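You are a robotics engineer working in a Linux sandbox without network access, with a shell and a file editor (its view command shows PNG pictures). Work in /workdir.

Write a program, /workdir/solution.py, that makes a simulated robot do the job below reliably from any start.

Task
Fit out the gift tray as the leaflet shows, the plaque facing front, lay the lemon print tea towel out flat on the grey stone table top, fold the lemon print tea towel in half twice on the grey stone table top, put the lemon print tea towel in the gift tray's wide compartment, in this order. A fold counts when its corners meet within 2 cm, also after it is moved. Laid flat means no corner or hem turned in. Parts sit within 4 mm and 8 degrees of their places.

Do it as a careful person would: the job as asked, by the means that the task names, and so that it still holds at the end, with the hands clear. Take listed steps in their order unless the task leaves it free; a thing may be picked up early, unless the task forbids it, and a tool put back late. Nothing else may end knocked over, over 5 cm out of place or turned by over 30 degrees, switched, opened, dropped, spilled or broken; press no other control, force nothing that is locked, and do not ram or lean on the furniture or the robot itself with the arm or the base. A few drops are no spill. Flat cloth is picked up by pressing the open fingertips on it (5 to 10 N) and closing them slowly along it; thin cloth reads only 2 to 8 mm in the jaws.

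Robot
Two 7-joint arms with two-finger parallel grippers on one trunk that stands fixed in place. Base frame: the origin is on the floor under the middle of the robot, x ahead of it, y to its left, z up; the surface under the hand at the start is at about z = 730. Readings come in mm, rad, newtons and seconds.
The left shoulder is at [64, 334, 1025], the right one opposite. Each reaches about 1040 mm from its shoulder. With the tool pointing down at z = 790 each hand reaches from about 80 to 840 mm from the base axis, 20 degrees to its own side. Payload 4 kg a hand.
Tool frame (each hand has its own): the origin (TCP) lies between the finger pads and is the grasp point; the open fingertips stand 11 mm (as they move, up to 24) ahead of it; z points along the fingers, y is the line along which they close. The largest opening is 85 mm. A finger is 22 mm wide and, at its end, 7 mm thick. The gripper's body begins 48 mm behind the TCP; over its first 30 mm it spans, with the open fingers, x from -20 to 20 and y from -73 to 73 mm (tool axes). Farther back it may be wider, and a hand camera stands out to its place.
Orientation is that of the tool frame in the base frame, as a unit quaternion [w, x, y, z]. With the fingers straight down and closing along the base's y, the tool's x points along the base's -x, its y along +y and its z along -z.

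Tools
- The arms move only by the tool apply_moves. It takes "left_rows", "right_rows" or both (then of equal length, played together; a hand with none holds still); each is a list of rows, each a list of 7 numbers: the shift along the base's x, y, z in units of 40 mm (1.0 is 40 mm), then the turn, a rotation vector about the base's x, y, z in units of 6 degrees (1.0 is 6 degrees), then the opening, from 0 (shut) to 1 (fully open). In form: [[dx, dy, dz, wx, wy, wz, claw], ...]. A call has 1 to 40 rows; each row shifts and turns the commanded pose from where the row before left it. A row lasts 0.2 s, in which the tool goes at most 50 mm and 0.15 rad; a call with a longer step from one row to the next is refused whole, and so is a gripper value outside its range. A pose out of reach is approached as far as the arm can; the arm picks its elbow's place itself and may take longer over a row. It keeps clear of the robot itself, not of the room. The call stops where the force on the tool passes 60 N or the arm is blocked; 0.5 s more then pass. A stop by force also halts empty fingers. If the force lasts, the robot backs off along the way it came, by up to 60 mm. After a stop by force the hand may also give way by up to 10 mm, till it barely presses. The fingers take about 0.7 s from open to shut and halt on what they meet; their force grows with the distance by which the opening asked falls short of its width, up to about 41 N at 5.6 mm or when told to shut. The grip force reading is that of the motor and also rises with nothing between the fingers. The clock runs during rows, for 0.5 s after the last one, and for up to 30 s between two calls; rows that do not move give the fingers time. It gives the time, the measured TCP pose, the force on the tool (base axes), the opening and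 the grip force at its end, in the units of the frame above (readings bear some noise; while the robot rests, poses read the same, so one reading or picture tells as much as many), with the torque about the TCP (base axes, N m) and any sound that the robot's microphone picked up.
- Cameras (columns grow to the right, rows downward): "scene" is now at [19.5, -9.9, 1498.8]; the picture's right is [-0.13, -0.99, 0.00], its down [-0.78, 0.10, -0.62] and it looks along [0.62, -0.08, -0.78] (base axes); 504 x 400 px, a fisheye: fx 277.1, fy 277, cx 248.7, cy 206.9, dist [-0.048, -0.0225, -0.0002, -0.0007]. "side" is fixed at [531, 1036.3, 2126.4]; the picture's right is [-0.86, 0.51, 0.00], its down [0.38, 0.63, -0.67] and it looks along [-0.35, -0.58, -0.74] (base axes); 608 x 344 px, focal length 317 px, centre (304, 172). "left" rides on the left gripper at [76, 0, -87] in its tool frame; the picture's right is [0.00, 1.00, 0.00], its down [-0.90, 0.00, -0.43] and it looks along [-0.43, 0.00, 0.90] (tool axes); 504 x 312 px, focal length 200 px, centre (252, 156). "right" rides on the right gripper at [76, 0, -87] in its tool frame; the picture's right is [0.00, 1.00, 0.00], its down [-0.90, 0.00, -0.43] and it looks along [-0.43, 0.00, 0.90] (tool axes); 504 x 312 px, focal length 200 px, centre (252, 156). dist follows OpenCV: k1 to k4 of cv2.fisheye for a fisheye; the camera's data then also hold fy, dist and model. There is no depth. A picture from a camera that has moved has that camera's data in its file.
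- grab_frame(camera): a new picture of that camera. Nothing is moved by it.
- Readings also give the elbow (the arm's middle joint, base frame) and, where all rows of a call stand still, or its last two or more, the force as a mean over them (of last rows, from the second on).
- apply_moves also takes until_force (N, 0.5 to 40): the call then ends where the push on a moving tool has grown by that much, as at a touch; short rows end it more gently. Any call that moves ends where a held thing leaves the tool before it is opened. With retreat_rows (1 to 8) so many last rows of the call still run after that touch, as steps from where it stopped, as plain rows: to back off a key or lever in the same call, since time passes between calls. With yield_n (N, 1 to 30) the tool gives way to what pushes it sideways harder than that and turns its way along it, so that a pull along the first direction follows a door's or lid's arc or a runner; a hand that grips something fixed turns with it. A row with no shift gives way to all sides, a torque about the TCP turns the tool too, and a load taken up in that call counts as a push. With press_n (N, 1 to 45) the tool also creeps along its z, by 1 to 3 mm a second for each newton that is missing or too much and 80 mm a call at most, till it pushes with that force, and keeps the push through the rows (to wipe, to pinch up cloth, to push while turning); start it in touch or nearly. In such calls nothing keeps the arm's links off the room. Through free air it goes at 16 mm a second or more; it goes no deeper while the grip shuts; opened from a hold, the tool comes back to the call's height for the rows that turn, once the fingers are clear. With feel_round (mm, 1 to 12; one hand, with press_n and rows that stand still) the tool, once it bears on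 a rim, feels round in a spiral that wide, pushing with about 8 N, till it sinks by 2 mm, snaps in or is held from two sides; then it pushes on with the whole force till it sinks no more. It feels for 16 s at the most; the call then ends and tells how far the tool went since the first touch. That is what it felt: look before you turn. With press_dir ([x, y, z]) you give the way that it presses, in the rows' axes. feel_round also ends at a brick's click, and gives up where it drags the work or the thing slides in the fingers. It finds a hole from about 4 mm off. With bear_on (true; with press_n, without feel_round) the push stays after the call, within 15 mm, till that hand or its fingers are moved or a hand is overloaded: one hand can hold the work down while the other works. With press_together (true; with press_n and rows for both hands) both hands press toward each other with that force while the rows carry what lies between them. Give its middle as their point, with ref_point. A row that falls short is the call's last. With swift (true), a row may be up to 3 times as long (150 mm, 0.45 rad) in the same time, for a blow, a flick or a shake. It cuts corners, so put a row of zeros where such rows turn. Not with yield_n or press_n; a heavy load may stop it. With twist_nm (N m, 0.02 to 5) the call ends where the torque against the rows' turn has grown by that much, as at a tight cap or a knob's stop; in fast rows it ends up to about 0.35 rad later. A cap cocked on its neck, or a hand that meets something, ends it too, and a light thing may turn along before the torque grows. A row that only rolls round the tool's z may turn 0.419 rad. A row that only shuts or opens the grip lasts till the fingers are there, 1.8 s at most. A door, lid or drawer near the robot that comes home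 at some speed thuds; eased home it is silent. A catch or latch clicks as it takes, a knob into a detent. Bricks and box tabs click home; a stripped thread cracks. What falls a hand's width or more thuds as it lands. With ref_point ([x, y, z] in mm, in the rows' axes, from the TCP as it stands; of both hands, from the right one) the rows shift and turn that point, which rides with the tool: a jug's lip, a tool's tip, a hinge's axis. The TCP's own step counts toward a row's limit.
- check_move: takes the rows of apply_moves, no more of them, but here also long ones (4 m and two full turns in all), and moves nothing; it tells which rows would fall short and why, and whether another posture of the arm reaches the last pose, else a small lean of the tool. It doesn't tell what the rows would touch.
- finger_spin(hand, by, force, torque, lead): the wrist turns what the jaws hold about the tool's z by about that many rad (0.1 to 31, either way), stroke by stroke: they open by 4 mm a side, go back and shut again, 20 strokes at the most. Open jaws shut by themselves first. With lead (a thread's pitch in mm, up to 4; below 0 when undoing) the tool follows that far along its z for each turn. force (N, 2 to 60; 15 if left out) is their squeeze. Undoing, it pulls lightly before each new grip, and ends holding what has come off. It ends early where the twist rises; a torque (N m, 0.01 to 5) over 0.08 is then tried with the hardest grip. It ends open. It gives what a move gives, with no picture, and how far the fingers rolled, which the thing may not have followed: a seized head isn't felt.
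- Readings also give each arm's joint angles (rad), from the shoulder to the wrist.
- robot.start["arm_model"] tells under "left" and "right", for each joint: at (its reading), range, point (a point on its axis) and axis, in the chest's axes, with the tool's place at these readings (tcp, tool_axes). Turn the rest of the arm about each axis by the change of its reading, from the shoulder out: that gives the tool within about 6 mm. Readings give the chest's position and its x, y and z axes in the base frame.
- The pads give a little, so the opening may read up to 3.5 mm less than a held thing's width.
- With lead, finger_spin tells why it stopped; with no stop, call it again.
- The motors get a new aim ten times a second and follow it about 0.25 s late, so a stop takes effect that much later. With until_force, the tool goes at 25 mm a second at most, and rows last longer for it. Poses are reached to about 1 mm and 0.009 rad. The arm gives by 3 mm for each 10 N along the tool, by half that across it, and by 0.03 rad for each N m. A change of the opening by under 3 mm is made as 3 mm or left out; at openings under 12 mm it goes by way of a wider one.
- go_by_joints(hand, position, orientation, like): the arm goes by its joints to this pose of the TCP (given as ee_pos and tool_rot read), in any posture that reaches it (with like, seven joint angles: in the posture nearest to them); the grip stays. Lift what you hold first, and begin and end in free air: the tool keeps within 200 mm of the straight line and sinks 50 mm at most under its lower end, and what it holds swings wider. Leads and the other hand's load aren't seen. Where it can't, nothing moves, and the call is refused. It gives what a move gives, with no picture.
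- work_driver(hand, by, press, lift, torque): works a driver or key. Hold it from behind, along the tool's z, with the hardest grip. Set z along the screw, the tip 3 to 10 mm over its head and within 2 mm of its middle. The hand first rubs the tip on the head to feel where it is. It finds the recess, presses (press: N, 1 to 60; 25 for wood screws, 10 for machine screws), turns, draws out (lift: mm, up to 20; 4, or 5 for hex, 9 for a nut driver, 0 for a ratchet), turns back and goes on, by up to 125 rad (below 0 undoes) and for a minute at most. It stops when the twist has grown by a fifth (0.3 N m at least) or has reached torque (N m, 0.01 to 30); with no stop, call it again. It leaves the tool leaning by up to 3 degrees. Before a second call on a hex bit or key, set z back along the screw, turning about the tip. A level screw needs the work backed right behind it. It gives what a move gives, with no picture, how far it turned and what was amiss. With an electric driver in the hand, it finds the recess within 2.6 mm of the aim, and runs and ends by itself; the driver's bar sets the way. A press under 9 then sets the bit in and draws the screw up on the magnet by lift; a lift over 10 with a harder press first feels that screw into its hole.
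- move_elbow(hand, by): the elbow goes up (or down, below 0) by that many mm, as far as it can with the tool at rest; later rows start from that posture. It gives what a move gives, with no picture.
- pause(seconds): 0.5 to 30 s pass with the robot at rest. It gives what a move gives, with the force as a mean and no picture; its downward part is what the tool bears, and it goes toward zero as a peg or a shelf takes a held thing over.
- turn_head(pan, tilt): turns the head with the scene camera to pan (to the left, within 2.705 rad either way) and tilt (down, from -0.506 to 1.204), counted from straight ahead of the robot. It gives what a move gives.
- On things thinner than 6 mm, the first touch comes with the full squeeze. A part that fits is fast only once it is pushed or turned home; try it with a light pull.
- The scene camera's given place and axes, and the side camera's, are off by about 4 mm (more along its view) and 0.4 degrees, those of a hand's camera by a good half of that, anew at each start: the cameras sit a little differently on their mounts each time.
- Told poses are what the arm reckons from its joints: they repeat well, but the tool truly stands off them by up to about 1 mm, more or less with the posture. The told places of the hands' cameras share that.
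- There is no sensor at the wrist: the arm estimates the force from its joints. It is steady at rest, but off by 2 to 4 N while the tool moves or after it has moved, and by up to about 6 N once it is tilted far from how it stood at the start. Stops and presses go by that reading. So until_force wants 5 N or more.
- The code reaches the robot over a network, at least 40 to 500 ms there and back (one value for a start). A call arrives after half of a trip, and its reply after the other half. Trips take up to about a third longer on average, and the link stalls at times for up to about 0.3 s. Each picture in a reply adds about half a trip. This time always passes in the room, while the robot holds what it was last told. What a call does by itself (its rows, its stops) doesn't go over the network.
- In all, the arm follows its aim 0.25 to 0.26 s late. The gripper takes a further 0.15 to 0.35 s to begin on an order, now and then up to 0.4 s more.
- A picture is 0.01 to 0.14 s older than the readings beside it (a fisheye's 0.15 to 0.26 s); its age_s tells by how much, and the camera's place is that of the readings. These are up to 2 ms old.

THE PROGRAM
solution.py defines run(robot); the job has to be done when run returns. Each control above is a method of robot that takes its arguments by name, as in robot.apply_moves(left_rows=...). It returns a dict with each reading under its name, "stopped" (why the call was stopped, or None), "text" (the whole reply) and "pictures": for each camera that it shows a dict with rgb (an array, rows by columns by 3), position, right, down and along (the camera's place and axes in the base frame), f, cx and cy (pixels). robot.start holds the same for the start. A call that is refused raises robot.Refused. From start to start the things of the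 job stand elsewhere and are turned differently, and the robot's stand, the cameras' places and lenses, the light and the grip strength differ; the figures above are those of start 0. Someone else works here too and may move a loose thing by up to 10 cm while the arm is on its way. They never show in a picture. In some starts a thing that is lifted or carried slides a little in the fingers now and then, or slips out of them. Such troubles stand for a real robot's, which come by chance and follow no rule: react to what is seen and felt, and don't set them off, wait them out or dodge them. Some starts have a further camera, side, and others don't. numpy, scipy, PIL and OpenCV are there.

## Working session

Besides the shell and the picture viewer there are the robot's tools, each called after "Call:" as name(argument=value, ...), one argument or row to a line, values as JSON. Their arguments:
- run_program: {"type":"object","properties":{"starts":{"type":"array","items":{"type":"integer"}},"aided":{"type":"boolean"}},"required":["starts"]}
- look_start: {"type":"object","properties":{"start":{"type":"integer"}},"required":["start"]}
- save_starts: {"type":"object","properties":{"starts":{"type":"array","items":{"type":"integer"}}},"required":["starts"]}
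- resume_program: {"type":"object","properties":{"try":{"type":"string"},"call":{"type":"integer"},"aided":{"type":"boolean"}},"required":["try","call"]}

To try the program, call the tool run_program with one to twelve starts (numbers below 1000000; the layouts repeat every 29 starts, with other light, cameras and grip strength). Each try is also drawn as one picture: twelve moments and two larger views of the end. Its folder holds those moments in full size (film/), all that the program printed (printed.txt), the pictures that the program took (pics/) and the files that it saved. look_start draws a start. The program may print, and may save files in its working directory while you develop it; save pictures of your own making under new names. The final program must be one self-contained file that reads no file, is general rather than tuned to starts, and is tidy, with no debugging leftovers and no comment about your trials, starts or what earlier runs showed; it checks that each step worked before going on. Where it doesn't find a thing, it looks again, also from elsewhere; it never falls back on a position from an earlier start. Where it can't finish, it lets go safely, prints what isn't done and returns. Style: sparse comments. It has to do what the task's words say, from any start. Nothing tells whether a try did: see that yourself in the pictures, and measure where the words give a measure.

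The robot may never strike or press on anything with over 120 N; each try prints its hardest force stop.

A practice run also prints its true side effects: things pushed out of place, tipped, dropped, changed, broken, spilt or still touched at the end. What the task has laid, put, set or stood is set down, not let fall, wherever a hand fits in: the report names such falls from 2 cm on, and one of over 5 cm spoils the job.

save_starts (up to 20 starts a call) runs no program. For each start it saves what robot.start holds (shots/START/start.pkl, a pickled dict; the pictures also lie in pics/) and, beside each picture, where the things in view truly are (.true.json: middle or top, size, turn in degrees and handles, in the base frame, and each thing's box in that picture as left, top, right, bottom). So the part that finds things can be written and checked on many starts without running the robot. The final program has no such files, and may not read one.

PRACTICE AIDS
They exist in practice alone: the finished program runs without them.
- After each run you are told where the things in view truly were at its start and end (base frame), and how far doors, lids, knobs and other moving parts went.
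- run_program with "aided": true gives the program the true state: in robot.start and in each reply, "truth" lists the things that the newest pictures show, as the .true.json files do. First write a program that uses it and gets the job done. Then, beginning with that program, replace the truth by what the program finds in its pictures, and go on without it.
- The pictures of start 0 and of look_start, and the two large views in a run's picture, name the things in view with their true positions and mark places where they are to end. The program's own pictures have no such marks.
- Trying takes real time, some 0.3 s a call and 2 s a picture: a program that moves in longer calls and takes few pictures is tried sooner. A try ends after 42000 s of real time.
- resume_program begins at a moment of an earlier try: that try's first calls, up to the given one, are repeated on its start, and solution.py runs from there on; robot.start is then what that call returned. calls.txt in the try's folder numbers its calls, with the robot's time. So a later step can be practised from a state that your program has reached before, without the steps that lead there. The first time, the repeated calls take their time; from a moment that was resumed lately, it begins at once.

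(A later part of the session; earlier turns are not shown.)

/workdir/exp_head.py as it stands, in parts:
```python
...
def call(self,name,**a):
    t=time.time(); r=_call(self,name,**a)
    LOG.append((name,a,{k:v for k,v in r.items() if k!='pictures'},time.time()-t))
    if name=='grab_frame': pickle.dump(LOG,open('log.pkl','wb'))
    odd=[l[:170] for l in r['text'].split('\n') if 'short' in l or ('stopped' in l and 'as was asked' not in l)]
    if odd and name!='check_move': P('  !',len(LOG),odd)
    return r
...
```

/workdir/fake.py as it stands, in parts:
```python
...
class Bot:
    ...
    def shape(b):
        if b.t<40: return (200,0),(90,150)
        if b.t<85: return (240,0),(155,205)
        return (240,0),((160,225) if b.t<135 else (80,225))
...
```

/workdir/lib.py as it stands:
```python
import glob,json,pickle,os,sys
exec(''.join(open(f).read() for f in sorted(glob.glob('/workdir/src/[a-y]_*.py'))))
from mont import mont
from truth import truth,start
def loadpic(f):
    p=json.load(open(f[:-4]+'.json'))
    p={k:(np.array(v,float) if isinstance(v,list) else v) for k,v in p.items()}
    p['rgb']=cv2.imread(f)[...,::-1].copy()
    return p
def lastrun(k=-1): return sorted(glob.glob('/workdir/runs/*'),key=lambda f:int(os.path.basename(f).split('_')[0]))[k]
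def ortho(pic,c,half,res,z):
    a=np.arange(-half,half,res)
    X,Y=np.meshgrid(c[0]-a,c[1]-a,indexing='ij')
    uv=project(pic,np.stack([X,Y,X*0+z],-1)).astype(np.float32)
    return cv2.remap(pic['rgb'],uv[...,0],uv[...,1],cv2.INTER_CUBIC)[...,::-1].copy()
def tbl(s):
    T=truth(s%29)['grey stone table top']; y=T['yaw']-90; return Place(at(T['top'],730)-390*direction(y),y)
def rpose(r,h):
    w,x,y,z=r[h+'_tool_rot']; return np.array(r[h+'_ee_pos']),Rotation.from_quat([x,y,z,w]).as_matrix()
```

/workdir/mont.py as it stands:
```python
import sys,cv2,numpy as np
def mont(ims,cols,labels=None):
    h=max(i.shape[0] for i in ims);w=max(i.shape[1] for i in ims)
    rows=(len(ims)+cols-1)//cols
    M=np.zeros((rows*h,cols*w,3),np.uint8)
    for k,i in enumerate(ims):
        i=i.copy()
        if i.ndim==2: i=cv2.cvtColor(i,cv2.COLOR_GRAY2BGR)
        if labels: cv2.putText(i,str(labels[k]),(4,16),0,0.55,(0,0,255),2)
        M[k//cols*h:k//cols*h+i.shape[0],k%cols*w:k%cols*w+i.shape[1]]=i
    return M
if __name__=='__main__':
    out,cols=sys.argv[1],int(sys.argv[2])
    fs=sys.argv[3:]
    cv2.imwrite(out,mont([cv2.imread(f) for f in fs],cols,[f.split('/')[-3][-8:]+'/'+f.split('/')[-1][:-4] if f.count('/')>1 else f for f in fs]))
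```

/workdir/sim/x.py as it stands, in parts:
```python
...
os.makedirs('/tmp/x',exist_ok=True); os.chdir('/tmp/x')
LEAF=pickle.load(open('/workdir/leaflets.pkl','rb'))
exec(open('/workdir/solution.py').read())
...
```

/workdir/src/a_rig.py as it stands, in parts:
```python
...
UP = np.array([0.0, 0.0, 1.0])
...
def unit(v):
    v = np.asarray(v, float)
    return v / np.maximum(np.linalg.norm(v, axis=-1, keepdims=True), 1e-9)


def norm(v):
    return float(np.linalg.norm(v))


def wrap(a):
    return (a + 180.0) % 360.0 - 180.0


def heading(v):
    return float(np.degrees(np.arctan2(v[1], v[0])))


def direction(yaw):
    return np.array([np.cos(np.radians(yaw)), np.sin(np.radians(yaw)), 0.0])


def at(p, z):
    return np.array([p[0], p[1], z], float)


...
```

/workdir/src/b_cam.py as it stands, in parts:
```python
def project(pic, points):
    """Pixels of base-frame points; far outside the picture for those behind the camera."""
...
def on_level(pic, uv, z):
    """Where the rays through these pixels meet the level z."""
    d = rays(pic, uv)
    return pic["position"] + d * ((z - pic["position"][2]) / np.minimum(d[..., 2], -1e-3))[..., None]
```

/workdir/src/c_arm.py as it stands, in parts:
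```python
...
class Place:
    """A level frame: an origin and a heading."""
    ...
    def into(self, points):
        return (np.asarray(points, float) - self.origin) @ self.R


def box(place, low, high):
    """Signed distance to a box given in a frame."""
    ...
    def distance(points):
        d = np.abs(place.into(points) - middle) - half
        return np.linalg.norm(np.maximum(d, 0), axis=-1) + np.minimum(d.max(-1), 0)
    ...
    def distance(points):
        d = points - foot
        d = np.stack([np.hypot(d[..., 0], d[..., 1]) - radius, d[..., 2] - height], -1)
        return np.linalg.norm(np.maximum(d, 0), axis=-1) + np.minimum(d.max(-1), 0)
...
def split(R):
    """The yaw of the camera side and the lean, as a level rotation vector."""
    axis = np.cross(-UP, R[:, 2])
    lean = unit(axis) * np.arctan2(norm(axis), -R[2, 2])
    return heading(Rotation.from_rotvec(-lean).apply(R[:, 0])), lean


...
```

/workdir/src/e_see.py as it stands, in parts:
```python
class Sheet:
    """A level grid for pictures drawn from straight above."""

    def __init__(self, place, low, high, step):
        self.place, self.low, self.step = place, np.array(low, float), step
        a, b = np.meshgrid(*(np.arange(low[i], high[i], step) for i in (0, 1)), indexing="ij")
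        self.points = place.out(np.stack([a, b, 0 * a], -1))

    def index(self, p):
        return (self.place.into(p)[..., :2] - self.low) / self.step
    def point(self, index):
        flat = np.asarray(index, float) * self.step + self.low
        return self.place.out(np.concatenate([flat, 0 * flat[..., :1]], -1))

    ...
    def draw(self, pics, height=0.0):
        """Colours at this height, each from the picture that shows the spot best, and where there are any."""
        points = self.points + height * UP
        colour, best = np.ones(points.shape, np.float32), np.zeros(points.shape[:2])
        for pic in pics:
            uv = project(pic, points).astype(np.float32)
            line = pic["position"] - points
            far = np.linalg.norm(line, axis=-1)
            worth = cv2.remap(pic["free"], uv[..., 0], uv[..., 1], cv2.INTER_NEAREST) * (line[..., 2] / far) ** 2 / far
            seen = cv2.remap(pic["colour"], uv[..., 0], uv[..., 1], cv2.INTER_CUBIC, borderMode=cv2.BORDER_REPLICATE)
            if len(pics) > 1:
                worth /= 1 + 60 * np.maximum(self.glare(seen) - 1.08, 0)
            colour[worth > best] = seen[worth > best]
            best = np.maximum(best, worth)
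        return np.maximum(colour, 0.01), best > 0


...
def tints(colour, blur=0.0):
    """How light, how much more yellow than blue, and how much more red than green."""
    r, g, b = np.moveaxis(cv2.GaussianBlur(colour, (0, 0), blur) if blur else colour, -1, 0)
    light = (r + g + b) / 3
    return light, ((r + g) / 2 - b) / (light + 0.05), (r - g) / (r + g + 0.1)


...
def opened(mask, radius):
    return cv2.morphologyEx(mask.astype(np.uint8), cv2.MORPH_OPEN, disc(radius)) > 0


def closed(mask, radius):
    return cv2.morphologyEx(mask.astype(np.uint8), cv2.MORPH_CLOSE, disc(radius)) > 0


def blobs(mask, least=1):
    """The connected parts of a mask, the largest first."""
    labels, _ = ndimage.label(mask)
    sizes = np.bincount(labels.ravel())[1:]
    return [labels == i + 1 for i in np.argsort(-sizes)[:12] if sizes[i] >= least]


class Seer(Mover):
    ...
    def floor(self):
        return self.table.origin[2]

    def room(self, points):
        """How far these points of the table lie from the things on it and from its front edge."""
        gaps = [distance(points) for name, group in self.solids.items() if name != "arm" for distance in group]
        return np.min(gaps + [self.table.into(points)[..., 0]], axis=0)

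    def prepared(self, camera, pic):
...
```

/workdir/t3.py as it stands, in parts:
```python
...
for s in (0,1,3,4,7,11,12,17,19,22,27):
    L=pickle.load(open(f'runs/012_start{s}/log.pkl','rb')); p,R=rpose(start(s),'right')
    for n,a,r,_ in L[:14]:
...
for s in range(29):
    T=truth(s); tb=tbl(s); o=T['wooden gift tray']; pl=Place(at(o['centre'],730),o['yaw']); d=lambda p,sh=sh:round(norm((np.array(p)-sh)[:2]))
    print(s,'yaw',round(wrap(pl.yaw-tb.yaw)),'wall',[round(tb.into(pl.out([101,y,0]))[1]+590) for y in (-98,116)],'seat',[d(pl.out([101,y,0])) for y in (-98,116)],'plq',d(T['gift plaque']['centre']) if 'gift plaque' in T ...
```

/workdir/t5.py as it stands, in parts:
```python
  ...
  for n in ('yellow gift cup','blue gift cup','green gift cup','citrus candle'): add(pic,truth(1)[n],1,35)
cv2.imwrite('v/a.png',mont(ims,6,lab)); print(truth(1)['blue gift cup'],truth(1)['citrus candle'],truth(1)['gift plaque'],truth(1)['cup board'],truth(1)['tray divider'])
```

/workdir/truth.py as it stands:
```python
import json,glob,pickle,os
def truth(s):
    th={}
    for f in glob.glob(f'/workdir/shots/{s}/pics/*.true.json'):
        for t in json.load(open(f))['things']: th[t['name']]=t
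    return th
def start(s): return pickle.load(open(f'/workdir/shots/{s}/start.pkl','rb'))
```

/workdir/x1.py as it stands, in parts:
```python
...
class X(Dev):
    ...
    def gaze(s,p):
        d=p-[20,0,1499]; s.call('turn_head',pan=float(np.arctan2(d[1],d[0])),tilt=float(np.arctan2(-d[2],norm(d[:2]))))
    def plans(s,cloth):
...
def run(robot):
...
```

```bash
cd /workdir && cat > src/f_fit.py <<'E'


def sampled(image, uv):
    """Values of an image at pixels; 0 outside it."""
    flat = uv.reshape(-1, 2).astype(np.float32)
    padded = np.resize(flat, (-(-len(flat) // 1024), 1024, 2))
    return cv2.remap(np.asarray(image, np.float32), padded, None, cv2.INTER_LINEAR).ravel()[:len(flat)].reshape(uv.shape[:-1])


def ramp(value, low, high):
    return np.clip((value - low) / (high - low), 0, 1)


def grid_of(*axes):
    return np.stack(np.meshgrid(*axes, indexing="ij"), -1).reshape(-1, len(axes)).astype(float)


def turns(axis, degrees):
    return Rotation.from_rotvec(np.radians(degrees)[:, None] * np.asarray(axis, float)).as_matrix()


def laid_out(guesses, points):
    """Points as they lie in each of the frames (x, y, yaw)."""
    return points @ turns(UP, guesses[:, 2]).transpose(0, 2, 1) + (guesses * [1, 1, 0])[:, None]


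def best_of(score, guesses):
    values = np.concatenate([score(part) for part in np.array_split(guesses, len(guesses) // 1500 + 1)])
    return guesses[values.argmax()]


def climb(score, guess, steps, halvings=4):
    """Pattern search for the highest score; gives the place and the score."""
    moves = grid_of(*[(0, -step, step) for step in steps])
    for _ in range(40):
        values = score(guess + moves)
        guess = guess + moves[values.argmax()]
        if values.argmax() == 0:
            moves, halvings = moves / 2, halvings - 1
            if halvings < 0:
                break
    return guess, float(values.max())


def edge(a, b, normal, count):
    """Probes (point, normal) along a straight edge."""
    return np.c_[np.linspace(a, b, count), np.tile(unit(normal), (count, 1))]


def rectangle(middle, half, counts, outward=1):
    probes = []
    for axis, sign in ((0, 1), (0, -1), (1, 1), (1, -1)):
        out, along = sign * np.eye(3)[axis], np.eye(3)[1 - axis] * (half[1 - axis] - 2)
        probes.append(edge(middle + out * half[axis] - along, middle + out * half[axis] + along, outward * out, counts[axis]))
    return np.vstack(probes)


def contrast(views, place, probes, reach):
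    """Scores frames (x, y, yaw within place) by how the images fall across the probes."""
    sides = np.vstack([probes[:, :3] - reach * probes[:, 3:], probes[:, :3] + reach * probes[:, 3:]])

    def score(guesses):
        points, total = place.out(laid_out(guesses, sides)), 0
        for pic, image in views:
            uv = project(pic, points).reshape(len(guesses), 2, -1, 2)
            values = sampled(image, uv)
            total = total + (np.tanh(3 * (values[:, 0] - values[:, 1])) * sampled(pic["free"], uv).min(1)).mean(1)
        return total / len(views)
    return score


def falls(pic, image, points, normals, reach):
    """Where along each normal the image falls most steeply, and whether it does so clearly and in full view."""
    steps = np.linspace(-reach, reach, 33)
    uv = project(pic, points[:, None] + steps[:, None] * normals[:, None])
    values = sampled(image, uv)
    fall = -ndimage.gaussian_filter1d(values, 2.0, axis=1, order=1, mode="nearest")
    peak = np.maximum(fall - 0.7 * fall.max(1, keepdims=True), 1e-12) * (abs(np.arange(33) - fall.argmax(1)[:, None]) < 6)
    offsets = peak @ steps / peak.sum(1)
    return offsets, (sampled(pic["free"], uv).min(1) > 0.99) & (fall.max(1) > 0.012) & (abs(offsets) < 0.8 * reach)


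def snapped(views, place, probes, reaches):
    """Moves a frame till its probes lie on edges; gives it with each view's edge points and which of them fit."""
    for reach in reaches:
        points, normals = place.out(probes[:, :3]), probes[:, 3:] @ place.R.T
        offsets, clear = map(np.array, zip(*(falls(pic, image, points, normals, reach) for pic, image in views)))
        slope = np.c_[normals[:, :2], np.radians(np.cross(points - place.origin, normals)[:, 2])]
        shift = np.zeros(3)
        for scale in (1, 0.5, 0.25, 0.15, 0.15):
            weight = clear / (1 + ((offsets - slope @ shift) / (scale * reach)) ** 2) ** 2
            shift = np.linalg.solve(slope.T * weight.sum(0) @ slope + 0.3 * np.eye(3), slope.T @ (weight * offsets).sum(0))
        place = Place(place.origin + at(shift, 0), place.yaw + shift[2])
    return place, points + offsets[..., None] * normals, clear & (abs(offsets - slope @ shift) < 0.25 * reach)
E
cat > src/g_scene.py <<'E'


LEVEL = 730.0
TABLE_DEEP, TABLE_HALF = 780.0, 590.0
TABLE_EDGES = np.vstack([edge([0, -560, 0], [0, 560, 0], [-1, 0, 0], 29), edge([30, TABLE_HALF, 0], [700, TABLE_HALF, 0], [0, 1, 0], 16)])
LEAFLET_EDGES = np.vstack([edge([-195, -96, 3], [195, -96, 3], [0, -135, -262], 10),
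                           edge([-210, -85, 24], [-210, 20, 228], [-1, 0, 0], 8), edge([210, -85, 24], [210, 20, 228], [1, 0, 0], 6)])
BOARD_HALF, BOARD_TOP = np.array([85.0, 140.0]), 8.0
BOARD_EDGES = rectangle(6 * UP, BOARD_HALF, (22, 14))
TRAY_FLOOR, INSERT_TOP, TRAY_TOP = 6.0, 18.0, 36.0
RINGS = {"blue": (100, -98), "yellow": (100, -40), "green": (100, 18), "orange": (100, 76)}
RING_RADIUS = 23.2
SLOT, GROOVES = (100, 116), (54, 0)
TRAY_EDGES = np.vstack([np.r_[at(ring, INSERT_TOP) + RING_RADIUS * direction(a), -direction(a)]
                        for ring in RINGS.values() for a in range(0, 360, 10)])
HUES = {"blue": (228, 32, 0.25), "green": (115, 40, 0.22), "yellow": (53, 13, 0.46), "orange": (29, 12, 0.66), "wood": (27, 14, 0.25)}


def likeness(colour, name, saturation=None):
    """From 0 to 1: how much each pixel has the named colour."""
    hue, width, least = HUES[name]
    least = saturation or least
    hsv = cv2.cvtColor(colour, cv2.COLOR_RGB2HSV)
    return ramp(-abs(wrap(hsv[..., 0] - hue)), -1.2 * width, -0.8 * width) * ramp(hsv[..., 1], least - 0.1, least + 0.1)


def stone(colour):
    light, yellow, red = tints(colour)
    return ramp(-np.hypot(yellow, 3 * red), -0.45, -0.08) * ramp(light, 0.35, 0.8)


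def remounted(pic, mount):
    """The picture with its camera shifted (mm) and turned (degrees) in its own axes."""
    axes = np.array([pic["right"], pic["down"], pic["along"]])
    right, down, along = Rotation.from_rotvec(np.radians(mount[3:])).as_matrix() @ axes
    return dict(pic, position=pic["position"] + mount[:3] @ axes, right=right, down=down, along=along)


class Surveyor(Seer):
    """Finds the table and what stands on it."""

    def __init__(self, robot):
        super().__init__(robot)
        self.table = Place([250, -250, LEVEL], 0)
        self.tray = self.board = None
        self.mount = np.zeros(6)

    def frame(self, camera):
        pic = super().frame(camera)
        return remounted(pic, self.mount) if camera == "right" else pic

    def gaze(self, target):
        line = target - self.robot.start["pictures"]["scene"]["position"]
        self.call("turn_head", pan=float(np.radians(heading(line))), tilt=float(min(np.arctan2(-line[2], norm(line[:2])), 1.2)))
        return self.frame("scene")

    def table_in(self, pics):
        views, base = [(pic, stone(pic["colour"])) for pic in pics], Place(LEVEL * UP, 0)
        guesses = grid_of(np.arange(100, 450, 25), np.arange(-750, 400, 25), np.arange(-21, 22, 3))
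        guess = best_of(contrast(views, base, TABLE_EDGES[::2], 35), guesses)
        guess, _ = climb(contrast(views, base, TABLE_EDGES, 16), guess, (12, 12, 1.5), 2)
        place, _, fits = snapped(views, Place(at(guess, LEVEL), guess[2]), TABLE_EDGES, (24, 14))
        return place if min(fits.any(0)[:29].sum(), fits.any(0)[29:].sum()) > 5 else None

    def set_table(self, place):
        """The table stands in a corner of the room; in front of it, the side wall has a door."""
        self.table = place
        self.solids["room"] = [box(place, (-2000, -1500, -800), (2000, -TABLE_HALF, 2000)),
                               box(place, (-2000, -1500, -800), (-90, 150 - TABLE_HALF, 2000)),
                               box(place, (TABLE_DEEP - 40, -1500, -800), (2000, 2000, 2000))]

    def leaflet_in(self, pics):
        views = [(pic, np.log(np.clip(ndimage.grey_closing(pic["colour"][..., 0], 5), 0.7, 2))) for pic in pics]
        guesses = grid_of(np.arange(420, 721, 20), np.arange(-440, 441, 20), np.arange(-130, -49, 8))
        guess = best_of(contrast(views[-1:], self.table, LEAFLET_EDGES, 18), guesses)
        guess, _ = climb(contrast(views, self.table, LEAFLET_EDGES, 14), guess, (8, 8, 3), 1)
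        guess, score = climb(contrast(views, self.table, LEAFLET_EDGES, 7), guess, (6, 6, 2), 2)
        return Place(self.table.out(at(guess, 0)), self.table.yaw + guess[2]), score

    def tray_in(self, pic):
        """Looks for the row of coloured rings; a ring with its part in it counts half."""
        middle = on_level(pic, [pic["cx"], 0.75 * pic["cy"]], self.floor())
        sheet = Sheet(Place(middle, 0), (-330, -330), (330, 330), 3)
        colour, seen = sheet.draw([pic], INSERT_TOP)
        radius = 3 * np.hypot(*np.mgrid[-11:12, -11:12])
        ring, around = abs(radius - 19.5) < 3.5, abs(radius - 29) < 3.5
        maps = [cv2.filter2D(likeness(colour, name, 0.35) * seen, -1, ring / ring.sum() - around / around.sum()) for name in RINGS]
        maps = [np.minimum(m, 0.6) * cv2.filter2D(stone(colour) * seen, -1, around / around.sum()) for m in maps]
        best = (-np.inf,)
        for yaw in range(0, 360, 2):
            shifts = Place([0, 0, 0], yaw).out([at(ring, 0) for ring in RINGS.values()]) / sheet.step
            total = sum(np.roll(m, -np.round(shift[:2]).astype(int), (0, 1)) for m, shift in zip(maps, shifts))
            best = max(best, (total.max(), total.argmax(), yaw))
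        return self.tray_near(pic, Place(sheet.point(np.unravel_index(best[1], seen.shape)), best[2]))

    def tray_near(self, pic, place):
        return snapped([(pic, pic["colour"].min(-1))], place, TRAY_EDGES, (7, 5, 4))

    def board_in(self, pic):
        sheet = Sheet(self.table, (5, 15 - TABLE_HALF), (600, TABLE_HALF - 20), 3)
        colour, seen = sheet.draw([pic], BOARD_TOP)
        self.solids.pop("board", None)
        wood = (likeness(colour, "wood") > 0.5) & seen & (self.room(sheet.points + UP, ("tray", "leaflet")) > 60)
        for blob in blobs(closed(opened(wood, 2), 4), 2000)[:1]:
            views, middle = [(pic, likeness(pic["colour"], "wood"))], Place(sheet.points[blob].mean(0), self.table.yaw)
            guesses = grid_of(np.arange(-42, 43, 7), np.arange(-42, 43, 7), np.arange(-180, 0, 4))
            guess = best_of(contrast(views, middle, BOARD_EDGES[::2], 9), guesses)
            place, _, fits = snapped(views, Place(middle.out(at(guess, 0)), middle.yaw + guess[2]), BOARD_EDGES, (14, 8))
            if fits.mean() > 0.4:
                return place
        return None
E
python - <<'E'
s=open('/workdir/src/e_see.py').read()
s=s.replace('''    def room(self, points):
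        """How far these points of the table lie from the things on it and from its front edge."""
        gaps = [distance(points) for name, group in self.solids.items() if name != "arm" for distance in group]
        return np.min(gaps + [self.table.into(points)[..., 0]], axis=0)
''','''    def room(self, points, only=None):
        """How far these points of the table lie from the named things, or from all and the table's front edge."""
        gaps = [distance(points) for name in only or self.solids if name != "arm" for distance in self.solids.get(name, [])]
        return np.min(gaps + [self.table.into(points)[..., 0] + 1000 * bool(only)], axis=0)
''')
open('/workdir/src/e_see.py','w').write(s)
E
cat >> lib.py <<'E'
class Still:
    def __init__(s,st): s.start=st
def replay(run,cls,s=None):
    """yields (g, camera, prepared picture, log entry) for each grab_frame of a run"""
    s=int(run.split('start')[1]) if s is None else s; g=cls(Still(start(s%29))); L=pickle.load(open(f'/workdir/runs/{run}/log.pkl','rb'))
    fs=[f for f in sorted(glob.glob(f'/workdir/runs/{run}/pics/*.png')) if not os.path.basename(f).startswith('000')]; k=0; out=[]
    for e in L:
        g.now.update(e[2])
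        if e[0]=='grab_frame':
            if k<len(fs): out.append((e[1]['camera'],fs[k],dict(g.now),e))
            k+=1
    return g,out
def prep(g,o): g.now=o[2]; return g.prepared(o[0],loadpic(o[1]))
def err(a,b): return np.r_[b.into(a.origin)[:2],wrap(a.yaw-b.yaw)].round(1).tolist() if a is not None else None
def plc(o): return Place(at(o['centre'],730),o['yaw'])
E
cat > t6.py <<'E'
from lib import *
import time
LF=pickle.load(open('leaflets.pkl','rb'))
for s in (0,1,3,4,7,10,11,12,17,19,22,27):
    g,F=replay(f'012_start{s}',Surveyor); T=truth(s); t=[time.time()]
    pl=g.table_in([prep(g,F[0])]); g.set_table(pl); t+=[time.time()]
    lf,sc=g.leaflet_in([prep(g,F[0])]); t+=[time.time()]
    tr,_,fit=g.tray_in(prep(g,F[1])); t+=[time.time()]
    print(s,err(pl,tbl(s)),err(lf,plc(LF[s])),round(sc,2),err(tr,plc(T['wooden gift tray'])),fit.mean().round(2),err(g.board_in(prep(g,F[3])),plc(T['cup board'])) if s in (1,27) else '',np.diff(t).round(1))
E
python t6.py 2>&1 | tail -20
```

```text
0 [-5.8, 18.4, 0.0] [-3.2, 8.1, 0.5] 0.46 [0.3, -2.0, -0.3] 0.78  [0.1 0.1 0.1]
1 [-17.4, 2.4, -0.3] [-0.8, -5.6, 0.2] 0.71 [2.4, -3.7, 0.0] 0.7 [-2.6, -1.9, 0.2] [0.1 0.1 0.1]
3 [-3.8, 10.4, 0.6] [16.6, 130.4, 12.6] 0.39 [5.7, 1.7, 0.2] 1.0  [0.1 0.1 0.1]
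4 [-6.7, 6.9, -0.2] [2.0, 8.1, -0.7] 0.45 [2.5, 1.7, -0.5] 1.0  [0.1 0.1 0.1]
7 [-14.7, 5.8, 0.6] [-4.5, 0.1, 0.6] 0.66 [1.1, 2.3, -0.2] 1.0  [0.1 0.1 0.1]
10 [-12.3, 6.5, -0.4] [3.1, 6.4, -0.9] 0.83 [-0.6, 2.9, 0.4] 0.9  [0.1 0.1 0.1]
11 [-7.0, 3.3, 0.6] [-4.9, 5.9, -0.4] 0.77 [0.2, 1.4, -0.2] 0.99  [0.1 0.1 0.1]
12 [-6.2, 9.0, 0.3] [-11.8, 4.9, 0.8] 0.6 [-1.3, -4.0, 0.1] 0.78  [0.1 0.1 0.1]
17 [-5.6, 17.5, 0.2] [-9.9, 18.2, 0.2] 0.56 [4.3, 0.7, 0.2] 1.0  [0.1 0.1 0.1]
19 [-18.0, 2.8, 0.2] [-1.9, -5.3, 0.7] 0.5 [1.7, -2.3, 0.2] 0.95  [0.1 0.1 0.1]
22 [-14.1, 6.0, 0.1] [-5.1, 0.0, 0.6] 0.73 [2.9, -0.6, -0.2] 0.92  [0.1 0.1 0.1]
27 [-15.9, 11.8, -0.0] [-5.7, -1.0, -0.0] 0.77 [3.2, -0.3, 0.2] 0.91 [1.5, 0.8, -0.3] [0.1 0.1 0.1]
```

```bash
cd /workdir && ls && wc -l src/*.py exp_head.py x1.py lib.py && cat src/a_rig.py src/b_cam.py
```

```text
base0.py
cm.py
dev.py
exp_head.py
fake.py
iktest.py
keep
leaflets.pkl
lg.py
lg2.py
lib.py
mont.py
old
out.txt
pics
runs
shots
show.py
sim
solution.py
src
start0
summ.py
summ.txt
sv.py
t1.py
t2.py
t3.py
t4.py
t5.py
t6.py
truth.py
v
x1.py
  144 src/a_rig.py
   35 src/b_cam.py
  140 src/c_arm.py
   96 src/d_motion.py
  143 src/e_see.py
   94 src/f_fit.py
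  111 src/g_scene.py
  155 src/t_cloth.py
  358 src/u_towel.py
  103 src/v_fold.py
   79 exp_head.py
   43 x1.py
   34 lib.py
 1535 total
import numpy as np
import cv2
from scipy import ndimage
from scipy.optimize import least_squares, minimize
from scipy.spatial.transform import Rotation

HANDS = ("left", "right")
JAW = 85.0
CAMERA_AT = np.array([76.0, 0.0, -87.0])
UP = np.array([0.0, 0.0, 1.0])


class Trouble(Exception):
    pass


class Slipped(Trouble):
    pass


def unit(v):
    v = np.asarray(v, float)
    return v / np.maximum(np.linalg.norm(v, axis=-1, keepdims=True), 1e-9)


def norm(v):
    return float(np.linalg.norm(v))


def wrap(a):
    return (a + 180.0) % 360.0 - 180.0


def heading(v):
    return float(np.degrees(np.arctan2(v[1], v[0])))


def direction(yaw):
    return np.array([np.cos(np.radians(yaw)), np.sin(np.radians(yaw)), 0.0])


def at(p, z):
    return np.array([p[0], p[1], z], float)


def turn(axis, degrees):
    return Rotation.from_rotvec(unit(axis) * np.radians(degrees)).as_matrix()


def rotvec(R):
    return Rotation.from_matrix(R).as_rotvec()


def tool(yaw, pitch=0.0, roll=0.0):
    """Fingers down, camera side toward yaw; pitch swings the fingertips toward the camera side."""
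    down = np.diag([1.0, -1.0, -1.0])
    return turn(UP, yaw) @ turn([0, 1, 0], -pitch) @ turn([1, 0, 0], roll) @ down


class Rig:
    """The robot, with its newest readings and the poses that were last commanded."""

    def __init__(self, robot):
        self.robot = robot
        self.now = dict(robot.start)
        self.aim = {h: self.pose(h) for h in HANDS}
        self.claw = {h: float(np.clip(self.width(h) / JAW, 0, 1)) for h in HANDS}

    def call(self, name, **args):
        reply = getattr(self.robot, name)(**args)
        self.now.update(reply)
        self.reply = reply
        return reply

    def pos(self, h):
        return np.array(self.now[h + "_ee_pos"], float)

    def rot(self, h):
        w, x, y, z = self.now[h + "_tool_rot"]
        return Rotation.from_quat([x, y, z, w]).as_matrix()

    def pose(self, h):
        return self.pos(h), self.rot(h)

    def width(self, h):
        return float(self.now[h + "_gripper_width"])

    def force(self, h):
        return np.array(self.now[h + "_contact_force"], float)

    def joints(self, h):
        return np.array(self.now[h + "_joint angles"], float)

    def play(self, tracks, **options):
        """Plays equally long lists of (position, rotation, claw), one entry a row."""
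        n = len(next(iter(tracks.values())))
        for i in range(0, n, 40):
            rows = {}
            for h, track in tracks.items():
                p0, R0 = self.aim[h]
                rows[h + "_rows"] = []
                for p, R, claw in track[i:i + 40]:
                    row = [*((p - p0) / 40), *(np.degrees(rotvec(R @ R0.T)) / 6), np.clip(claw, 0, 1)]
                    rows[h + "_rows"].append([round(float(v), 5) for v in row])
                    p0, R0 = p, R
                self.aim[h], self.claw[h] = (p0, R0), claw
            reply = self.call("apply_moves", **rows, **options)
            stopped = reply["stopped"] or ("out of reach" if "out of reach" in reply["text"] else None)
            if stopped or "press_n" in options or "yield_n" in options:
                for h in tracks:
                    self.aim[h] = self.pose(h)
            if stopped:
                return stopped
        return None

    def move(self, goals, step=45.0, swing=8.0, **options):
        """Moves one or both hands through equally many waypoints (position, rotation[, claw])."""
        tracks = {h: [] for h in goals}
        last = {h: (*self.aim[h], self.claw[h]) for h in goals}
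        for k in range(len(next(iter(goals.values())))):
            legs, n = {}, 1
            for h, way in goals.items():
                p0, R0, c0 = last[h]
                p = p0 if way[k][0] is None else np.asarray(way[k][0], float)
                R = R0 if way[k][1] is None else way[k][1]
                c = way[k][2] if len(way[k]) > 2 else c0
                w = rotvec(R @ R0.T)
                n = max(n, int(np.ceil(norm(p - p0) / step)), int(np.ceil(np.degrees(norm(w)) / swing)))
                legs[h], last[h] = (p0, R0, p, w, c), (p, R, c)
            for h, (p0, R0, p, w, c) in legs.items():
                for t in np.arange(1, n + 1) / n:
                    tracks[h].append((p0 + t * (p - p0), Rotation.from_rotvec(t * w).as_matrix() @ R0, c))
        return self.play(tracks, **options)

    def go(self, h, p=None, R=None, claw=None, **options):
        return self.move({h: [(p, R, self.claw[h] if claw is None else claw)]}, **options)

    def grip(self, hands, opening, rows=1, **options):
        hands = [hands] if isinstance(hands, str) else hands
        return self.play({h: [(*self.aim[h], c) for c in np.linspace(self.claw[h], opening / JAW, rows + 1)[1:]]
                          for h in hands}, **options)

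    def frame(self, camera):
        return self.call("grab_frame", camera=camera)["pictures"][camera]


def project(pic, points):
    """Pixels of base-frame points; far outside the picture for those behind the camera."""
    d = np.asarray(points, float) - pic["position"]
    x, y, z = d @ pic["right"], d @ pic["down"], d @ pic["along"]
    if pic.get("model") == "fisheye":
        r = np.hypot(x, y) + 1e-9
        t = np.arctan2(r, z)
        k = pic["dist"]
        s = t * (1 + k[0] * t ** 2 + k[1] * t ** 4 + k[2] * t ** 6 + k[3] * t ** 8) / r
        seen = t < 1.05
    else:
        s = 1 / np.maximum(z, 1e-3)
        seen = z > 5
    uv = np.stack([pic["cx"] + pic["f"] * s * x, pic["cy"] + pic.get("fy", pic["f"]) * s * y], -1) - 0.5
    return np.where(seen[..., None], uv, -1e4)


def rays(pic, uv):
    uv = np.asarray(uv, float) + 0.5
    x, y = (uv[..., 0] - pic["cx"]) / pic["f"], (uv[..., 1] - pic["cy"]) / pic.get("fy", pic["f"])
    if pic.get("model") == "fisheye":
        r = np.hypot(x, y) + 1e-9
        k, t = pic["dist"], r
        for _ in range(12):
            t = np.minimum(r / (1 + k[0] * t ** 2 + k[1] * t ** 4 + k[2] * t ** 6 + k[3] * t ** 8), 1.4)
        x, y = x * np.tan(t) / r, y * np.tan(t) / r
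    return x[..., None] * pic["right"] + y[..., None] * pic["down"] + pic["along"]


def on_level(pic, uv, z):
    """Where the rays through these pixels meet the level z."""
    d = rays(pic, uv)
    return pic["position"] + d * ((z - pic["position"][2]) / np.minimum(d[..., 2], -1e-3))[..., None]
```

```bash
cd /workdir && cat src/c_arm.py src/d_motion.py
```

```text
UPPER_ARM, FOREARM, HAND_LENGTH = 421.0, 314.0, 310.0


class Place:
    """A level frame: an origin and a heading."""

    def __init__(self, origin, yaw):
        self.origin, self.yaw = np.array(origin, float), float(wrap(yaw))
        self.R = turn(UP, self.yaw)

    def out(self, points):
        return np.asarray(points, float) @ self.R.T + self.origin

    def into(self, points):
        return (np.asarray(points, float) - self.origin) @ self.R


def box(place, low, high):
    """Signed distance to a box given in a frame."""
    middle, half = (np.add(low, high)) / 2, (np.subtract(high, low)) / 2

    def distance(points):
        d = np.abs(place.into(points) - middle) - half
        return np.linalg.norm(np.maximum(d, 0), axis=-1) + np.minimum(d.max(-1), 0)
    return distance


def easel(place, low, high, lean):
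    """A box whose face toward -y leans back."""
    block, normal = box(place, low, high), turn([1, 0, 0], -lean) @ [0, -1, 0]
    return lambda points: np.maximum(block(points), (place.into(points) - [0, low[1], 0]) @ normal)


def post(foot, radius, height):
    """Signed distance to an upright cylinder."""
    def distance(points):
        d = points - foot
        d = np.stack([np.hypot(d[..., 0], d[..., 1]) - radius, d[..., 2] - height], -1)
        return np.linalg.norm(np.maximum(d, 0), axis=-1) + np.minimum(d.max(-1), 0)
    return distance


def spheres(middles, radii):
    """Signed distance to a set of spheres."""
    return lambda points: (np.linalg.norm(points[..., None, :] - middles, axis=-1) - radii).min(-1)


def tip_ahead(opening):
    return 11 + 13.5 * np.sqrt(max(1 - (opening / JAW) ** 2.2, 0))


def hand_balls(opening):
    """Spheres (x, y, z, radius) that cover a hand, in its tool frame."""
    w, tip = opening / 2, tip_ahead(opening)
    half = [(x, w + 3.5, tip - z, 3.5) for x in (-7.5, 0, 7.5) for z in (3.5, 11, 19)]
    half += [(x, w + 7, tip - 30, 7) for x in (-6, 6)] + [(x, w + 10, tip - 45, 12) for x in (-7, 7)]
    knuckle = 52 + opening * 0.11
    half += [(x, (w + 10 + knuckle) / 2, tip - 60, 12) for x in (-8, 8)]
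    half += [(x, y, z, 12) for x in (-8, 8) for y in (knuckle, 30) for z in (-60, -78)] + [(58, 26, -160, 20)]
    balls = half + [(x, -y, z, r) for x, y, z, r in half]
    balls += [(0, 0, -66, 18), (0, 0, -105, 39), (0, 0, -135, 40), (78, 0, -100, 22), (55, 0, -115, 18)]
    return np.array(balls + [(0, 0, z, 48) for z in (-170, -205, -240, -275, -310)])


def split(R):
    """The yaw of the camera side and the lean, as a level rotation vector."""
    axis = np.cross(-UP, R[:, 2])
    lean = unit(axis) * np.arctan2(norm(axis), -R[2, 2])
    return heading(Rotation.from_rotvec(-lean).apply(R[:, 0])), lean


def joined(yaw, lean):
    return Rotation.from_rotvec(lean).as_matrix() @ tool(yaw)


class Arm:
    """What one arm can reach with its elbow up."""

    def __init__(self, hand, start):
        points = np.array(start["arm_model"][hand]["point"]) + start["chest position"]
        self.hand, self.shoulder = hand, at(points[0], points[1][2])

    def azimuth(self, p):
        return heading(p - self.shoulder)

    def elbow(self, wrist):
        line = wrist - self.shoulder
        d = np.clip(np.linalg.norm(line, axis=-1, keepdims=True), 120, UPPER_ARM + FOREARM - 0.1)
        along = (d * d + UPPER_ARM ** 2 - FOREARM ** 2) / (2 * d)
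        line = unit(line)
        return self.shoulder + along * line + np.sqrt(UPPER_ARM ** 2 - along ** 2) * unit(UP - line * line[..., 2:])

    def strain(self, p, R):
        """0 for an easy pose; from 1 on, a joint is too near its end. Takes arrays of poses too."""
        angle = lambda a, b: np.degrees(np.arccos(np.clip((a * b).sum(-1), -1, 1)))
        wrist = p - HAND_LENGTH * R[..., 2]
        out = wrist - self.shoulder
        fore, side = unit(wrist - self.elbow(wrist)), unit(np.cross(UP, out))
        hinge = unit(np.cross(fore, R[..., 2]) + 0.1 * side)
        hinge = hinge * np.where((hinge * side).sum(-1, keepdims=True) > 0, 1, -1)
        d, radius = np.linalg.norm(out, axis=-1), np.linalg.norm(out[..., :2], axis=-1)
        return np.max([0 * d, (d - 685) / 35, (315 - d) / 45, (220 - radius) / 70, (angle(fore, R[..., 2]) - 95) / 14,
                       (angle(-hinge, R[..., 1]) - 135) / 28, (angle(hinge, side) - 55) / 35], axis=0)

    def balls(self, p, R, opening):
        hand = hand_balls(opening)
        wrist = p - HAND_LENGTH * R[:, 2]
        elbow = self.elbow(wrist)
        links = np.vstack([np.linspace(wrist, elbow, 6)[1:], np.linspace(elbow, self.shoulder, 7)[1:]])
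        return np.vstack([hand[:, :3] @ R.T + p, links]), np.r_[hand[:, 3], np.full(len(links), 55.0)]

    def eased(self, point, R, ahead=0.0, axis=None, most=76):
        """The pose that puts a point this far ahead of the TCP in its place, leant from R no more than is needed."""
        axis = direction(self.azimuth(point) - 90) if axis is None else axis
        leans = np.arange(-most, most + 1, 2.0)
        Rs = Rotation.from_rotvec(np.radians(leans)[:, None] * axis).as_matrix() @ R
        ps = point - ahead * Rs[..., 2]
        k = np.argmin(np.maximum(self.strain(ps, Rs), 0.5) + np.abs(leans) / 2000)
        return ps[k], Rs[k]

    def between(self, a, b):
        """Poses from a to b that keep the wrist off the shoulder and the last joint off its end."""
        ends = []
        for p, R in (a, b):
            yaw, lean = split(R)
            wrist = p - HAND_LENGTH * R[:, 2]
            ends.append(np.r_[wrist[:2], p[2], lean, wrap(yaw - self.azimuth(wrist))])
        least = min(330, *(norm(e[:2] - self.shoulder[:2]) for e in ends))
        n = int(max(norm(ends[1][:3] - ends[0][:3]) / 60, abs(ends[1][6] - ends[0][6]) / 30,
                    norm(ends[1][3:6] - ends[0][3:6]) / 0.3)) + 1
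        poses = []
        for t in np.arange(1, n) / n:
            e = ends[0] + t * (ends[1] - ends[0])
            out = at(e[:2] - self.shoulder[:2], 0)
            wrist = self.shoulder + unit(out) * max(norm(out), least + (330 - least) * np.sin(np.pi * t))
            R = joined(e[6] + heading(out), e[3:6])
            poses.append((at(wrist + HAND_LENGTH * R[:, 2], e[2]), R))
        return poses + [b]


class Mover(Rig):
    """Moves that mind the arms' reach and the room."""

    def __init__(self, robot):
        super().__init__(robot)
        self.arm = {h: Arm(h, robot.start) for h in HANDS}
        self.table = None
        self.solids = {}

    def clearance(self, h, p, R, opening, skip=()):
        points, radii = self.arm[h].balls(p, R, opening)
        gaps = [(distance(points) - radii).min() for name, group in self.solids.items() if name not in skip
                for distance in group]
        return min(gaps, default=100.0)

    def apart(self, poses):
        (a, ra), (b, rb) = (self.arm[h].balls(*poses[h], 50) for h in HANDS)
        return float((np.linalg.norm(a[:, None] - b[None], axis=-1) - ra[:, None] - rb[None]).min())

    def cost(self, h, p, R, opening, skip=(), rises=(0,), room=12.0):
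        """Infinite for a pose out of reach or in collision; small for an easy one with room around it."""
        strain = max(self.arm[h].strain(p + rise * UP, R) for rise in rises)
        if strain >= 1:
            return np.inf
        gap = min(self.clearance(h, p + rise * UP, R, opening, skip) for rise in rises)
        return np.inf if gap < 1 else strain ** 2 + 3 * max(0, 1 - gap / room) ** 2

    def there(self, h, p, R, mm=6.0, degrees=3.0):
        return norm(self.pos(h) - p) < mm and np.degrees(norm(rotvec(R @ self.rot(h).T))) < degrees

    def raise_elbow(self, h):
        p, R = self.pose(h)
        top = self.arm[h].elbow(p - HAND_LENGTH * R[:, 2])
        elbow = np.array(self.now[h + "_elbow"])
        if norm(top - elbow) > 60:
            self.call("move_elbow", hand=h, by=float(max(top[2] - elbow[2], 0) + 10))

    def route(self, h, p, R, height):
        p0, R0 = self.aim[h]
        a, b = (at(p0, max(p0[2], height)), R0), (at(p, max(p[2], height)), R)
        return [a] + self.arm[h].between(a, b) + [(np.asarray(p, float), R)]

    def travel(self, h, p, R, height=0.0, opening=None, step=45.0):
        """Goes to a pose by way of the given height."""
        for attempt in range(3):
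            claw = self.claw[h] if opening is None else opening / JAW
            way = [(q, S, claw) for q, S in self.route(h, p, R, height)]
            way[0] = way[0][:2]
            stopped = self.move({h: way}, step=step)
            if self.there(h, p, R):
                return self.raise_elbow(h)
            if stopped and "left the tool" in stopped:
                raise Slipped(h)
            self.aim[h] = self.pose(h)
            back = unit(at(self.arm[h].shoulder + [420, 0, 0] - self.pos(h), 0))
            self.go(h, self.pos(h) + 25 * back + [0, 0, 20 if self.pos(h)[2] < 1000 else -20])
            self.raise_elbow(h)
        raise Trouble(f"the {h} hand does not get to {np.round(p)}")

    def touch(self, h, p, force=6.0):
        """Moves toward p till something is met; tells whether it was."""
        stopped = self.go(h, p, until_force=force)
        if stopped and "left the tool" in stopped:
            raise Slipped(h)
        return bool(stopped)

    def view_pose(self, h, target, distance, yaws=None, pitch=15.0):
        """A pose whose camera has the target in the part of the picture that the fingers leave free."""
        arm, best = self.arm[h], (np.inf, None)
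        base = arm.azimuth(target)
        for rank, yaw in enumerate(base + np.arange(-150, 151, 30) if yaws is None else yaws):
            for extra in (0, -15, 15, 30, 45):
                R = tool(yaw, pitch + extra)
                p = target - distance * (R @ unit([-0.22, 0, 1])) - R @ CAMERA_AT
                cost = self.cost(h, p, R, JAW, room=35) + abs(extra) / 25
                cost += np.degrees(norm(rotvec(R @ self.aim[h][1].T))) / 250 if yaws is None else rank / 10
                best = min(best, (cost, (p, R)), key=lambda b: b[0])
        if best[1] is None:
            raise Trouble(f"no view of {np.round(target)} for the {h} hand")
        return best[1]

    def look(self, h, target, distance, yaws=None, pitch=15.0, opening=JAW):
        p, R = self.view_pose(h, np.asarray(target, float), distance, yaws, pitch)
        self.travel(h, p, R, min(p[2], 880), opening)
        return self.frame(h)

    def park(self, h):
        side = 1 if h == "left" else -1
        arm = self.arm[h]
        p = at(arm.shoulder + 430 * direction(20 * side), 1080)
        if self.table is not None:
            inside = self.table.into(p)
            p = self.table.out([inside[0], max(inside[1], -440), inside[2]])
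        self.travel(h, p, tool(arm.azimuth(p)), 880)
```

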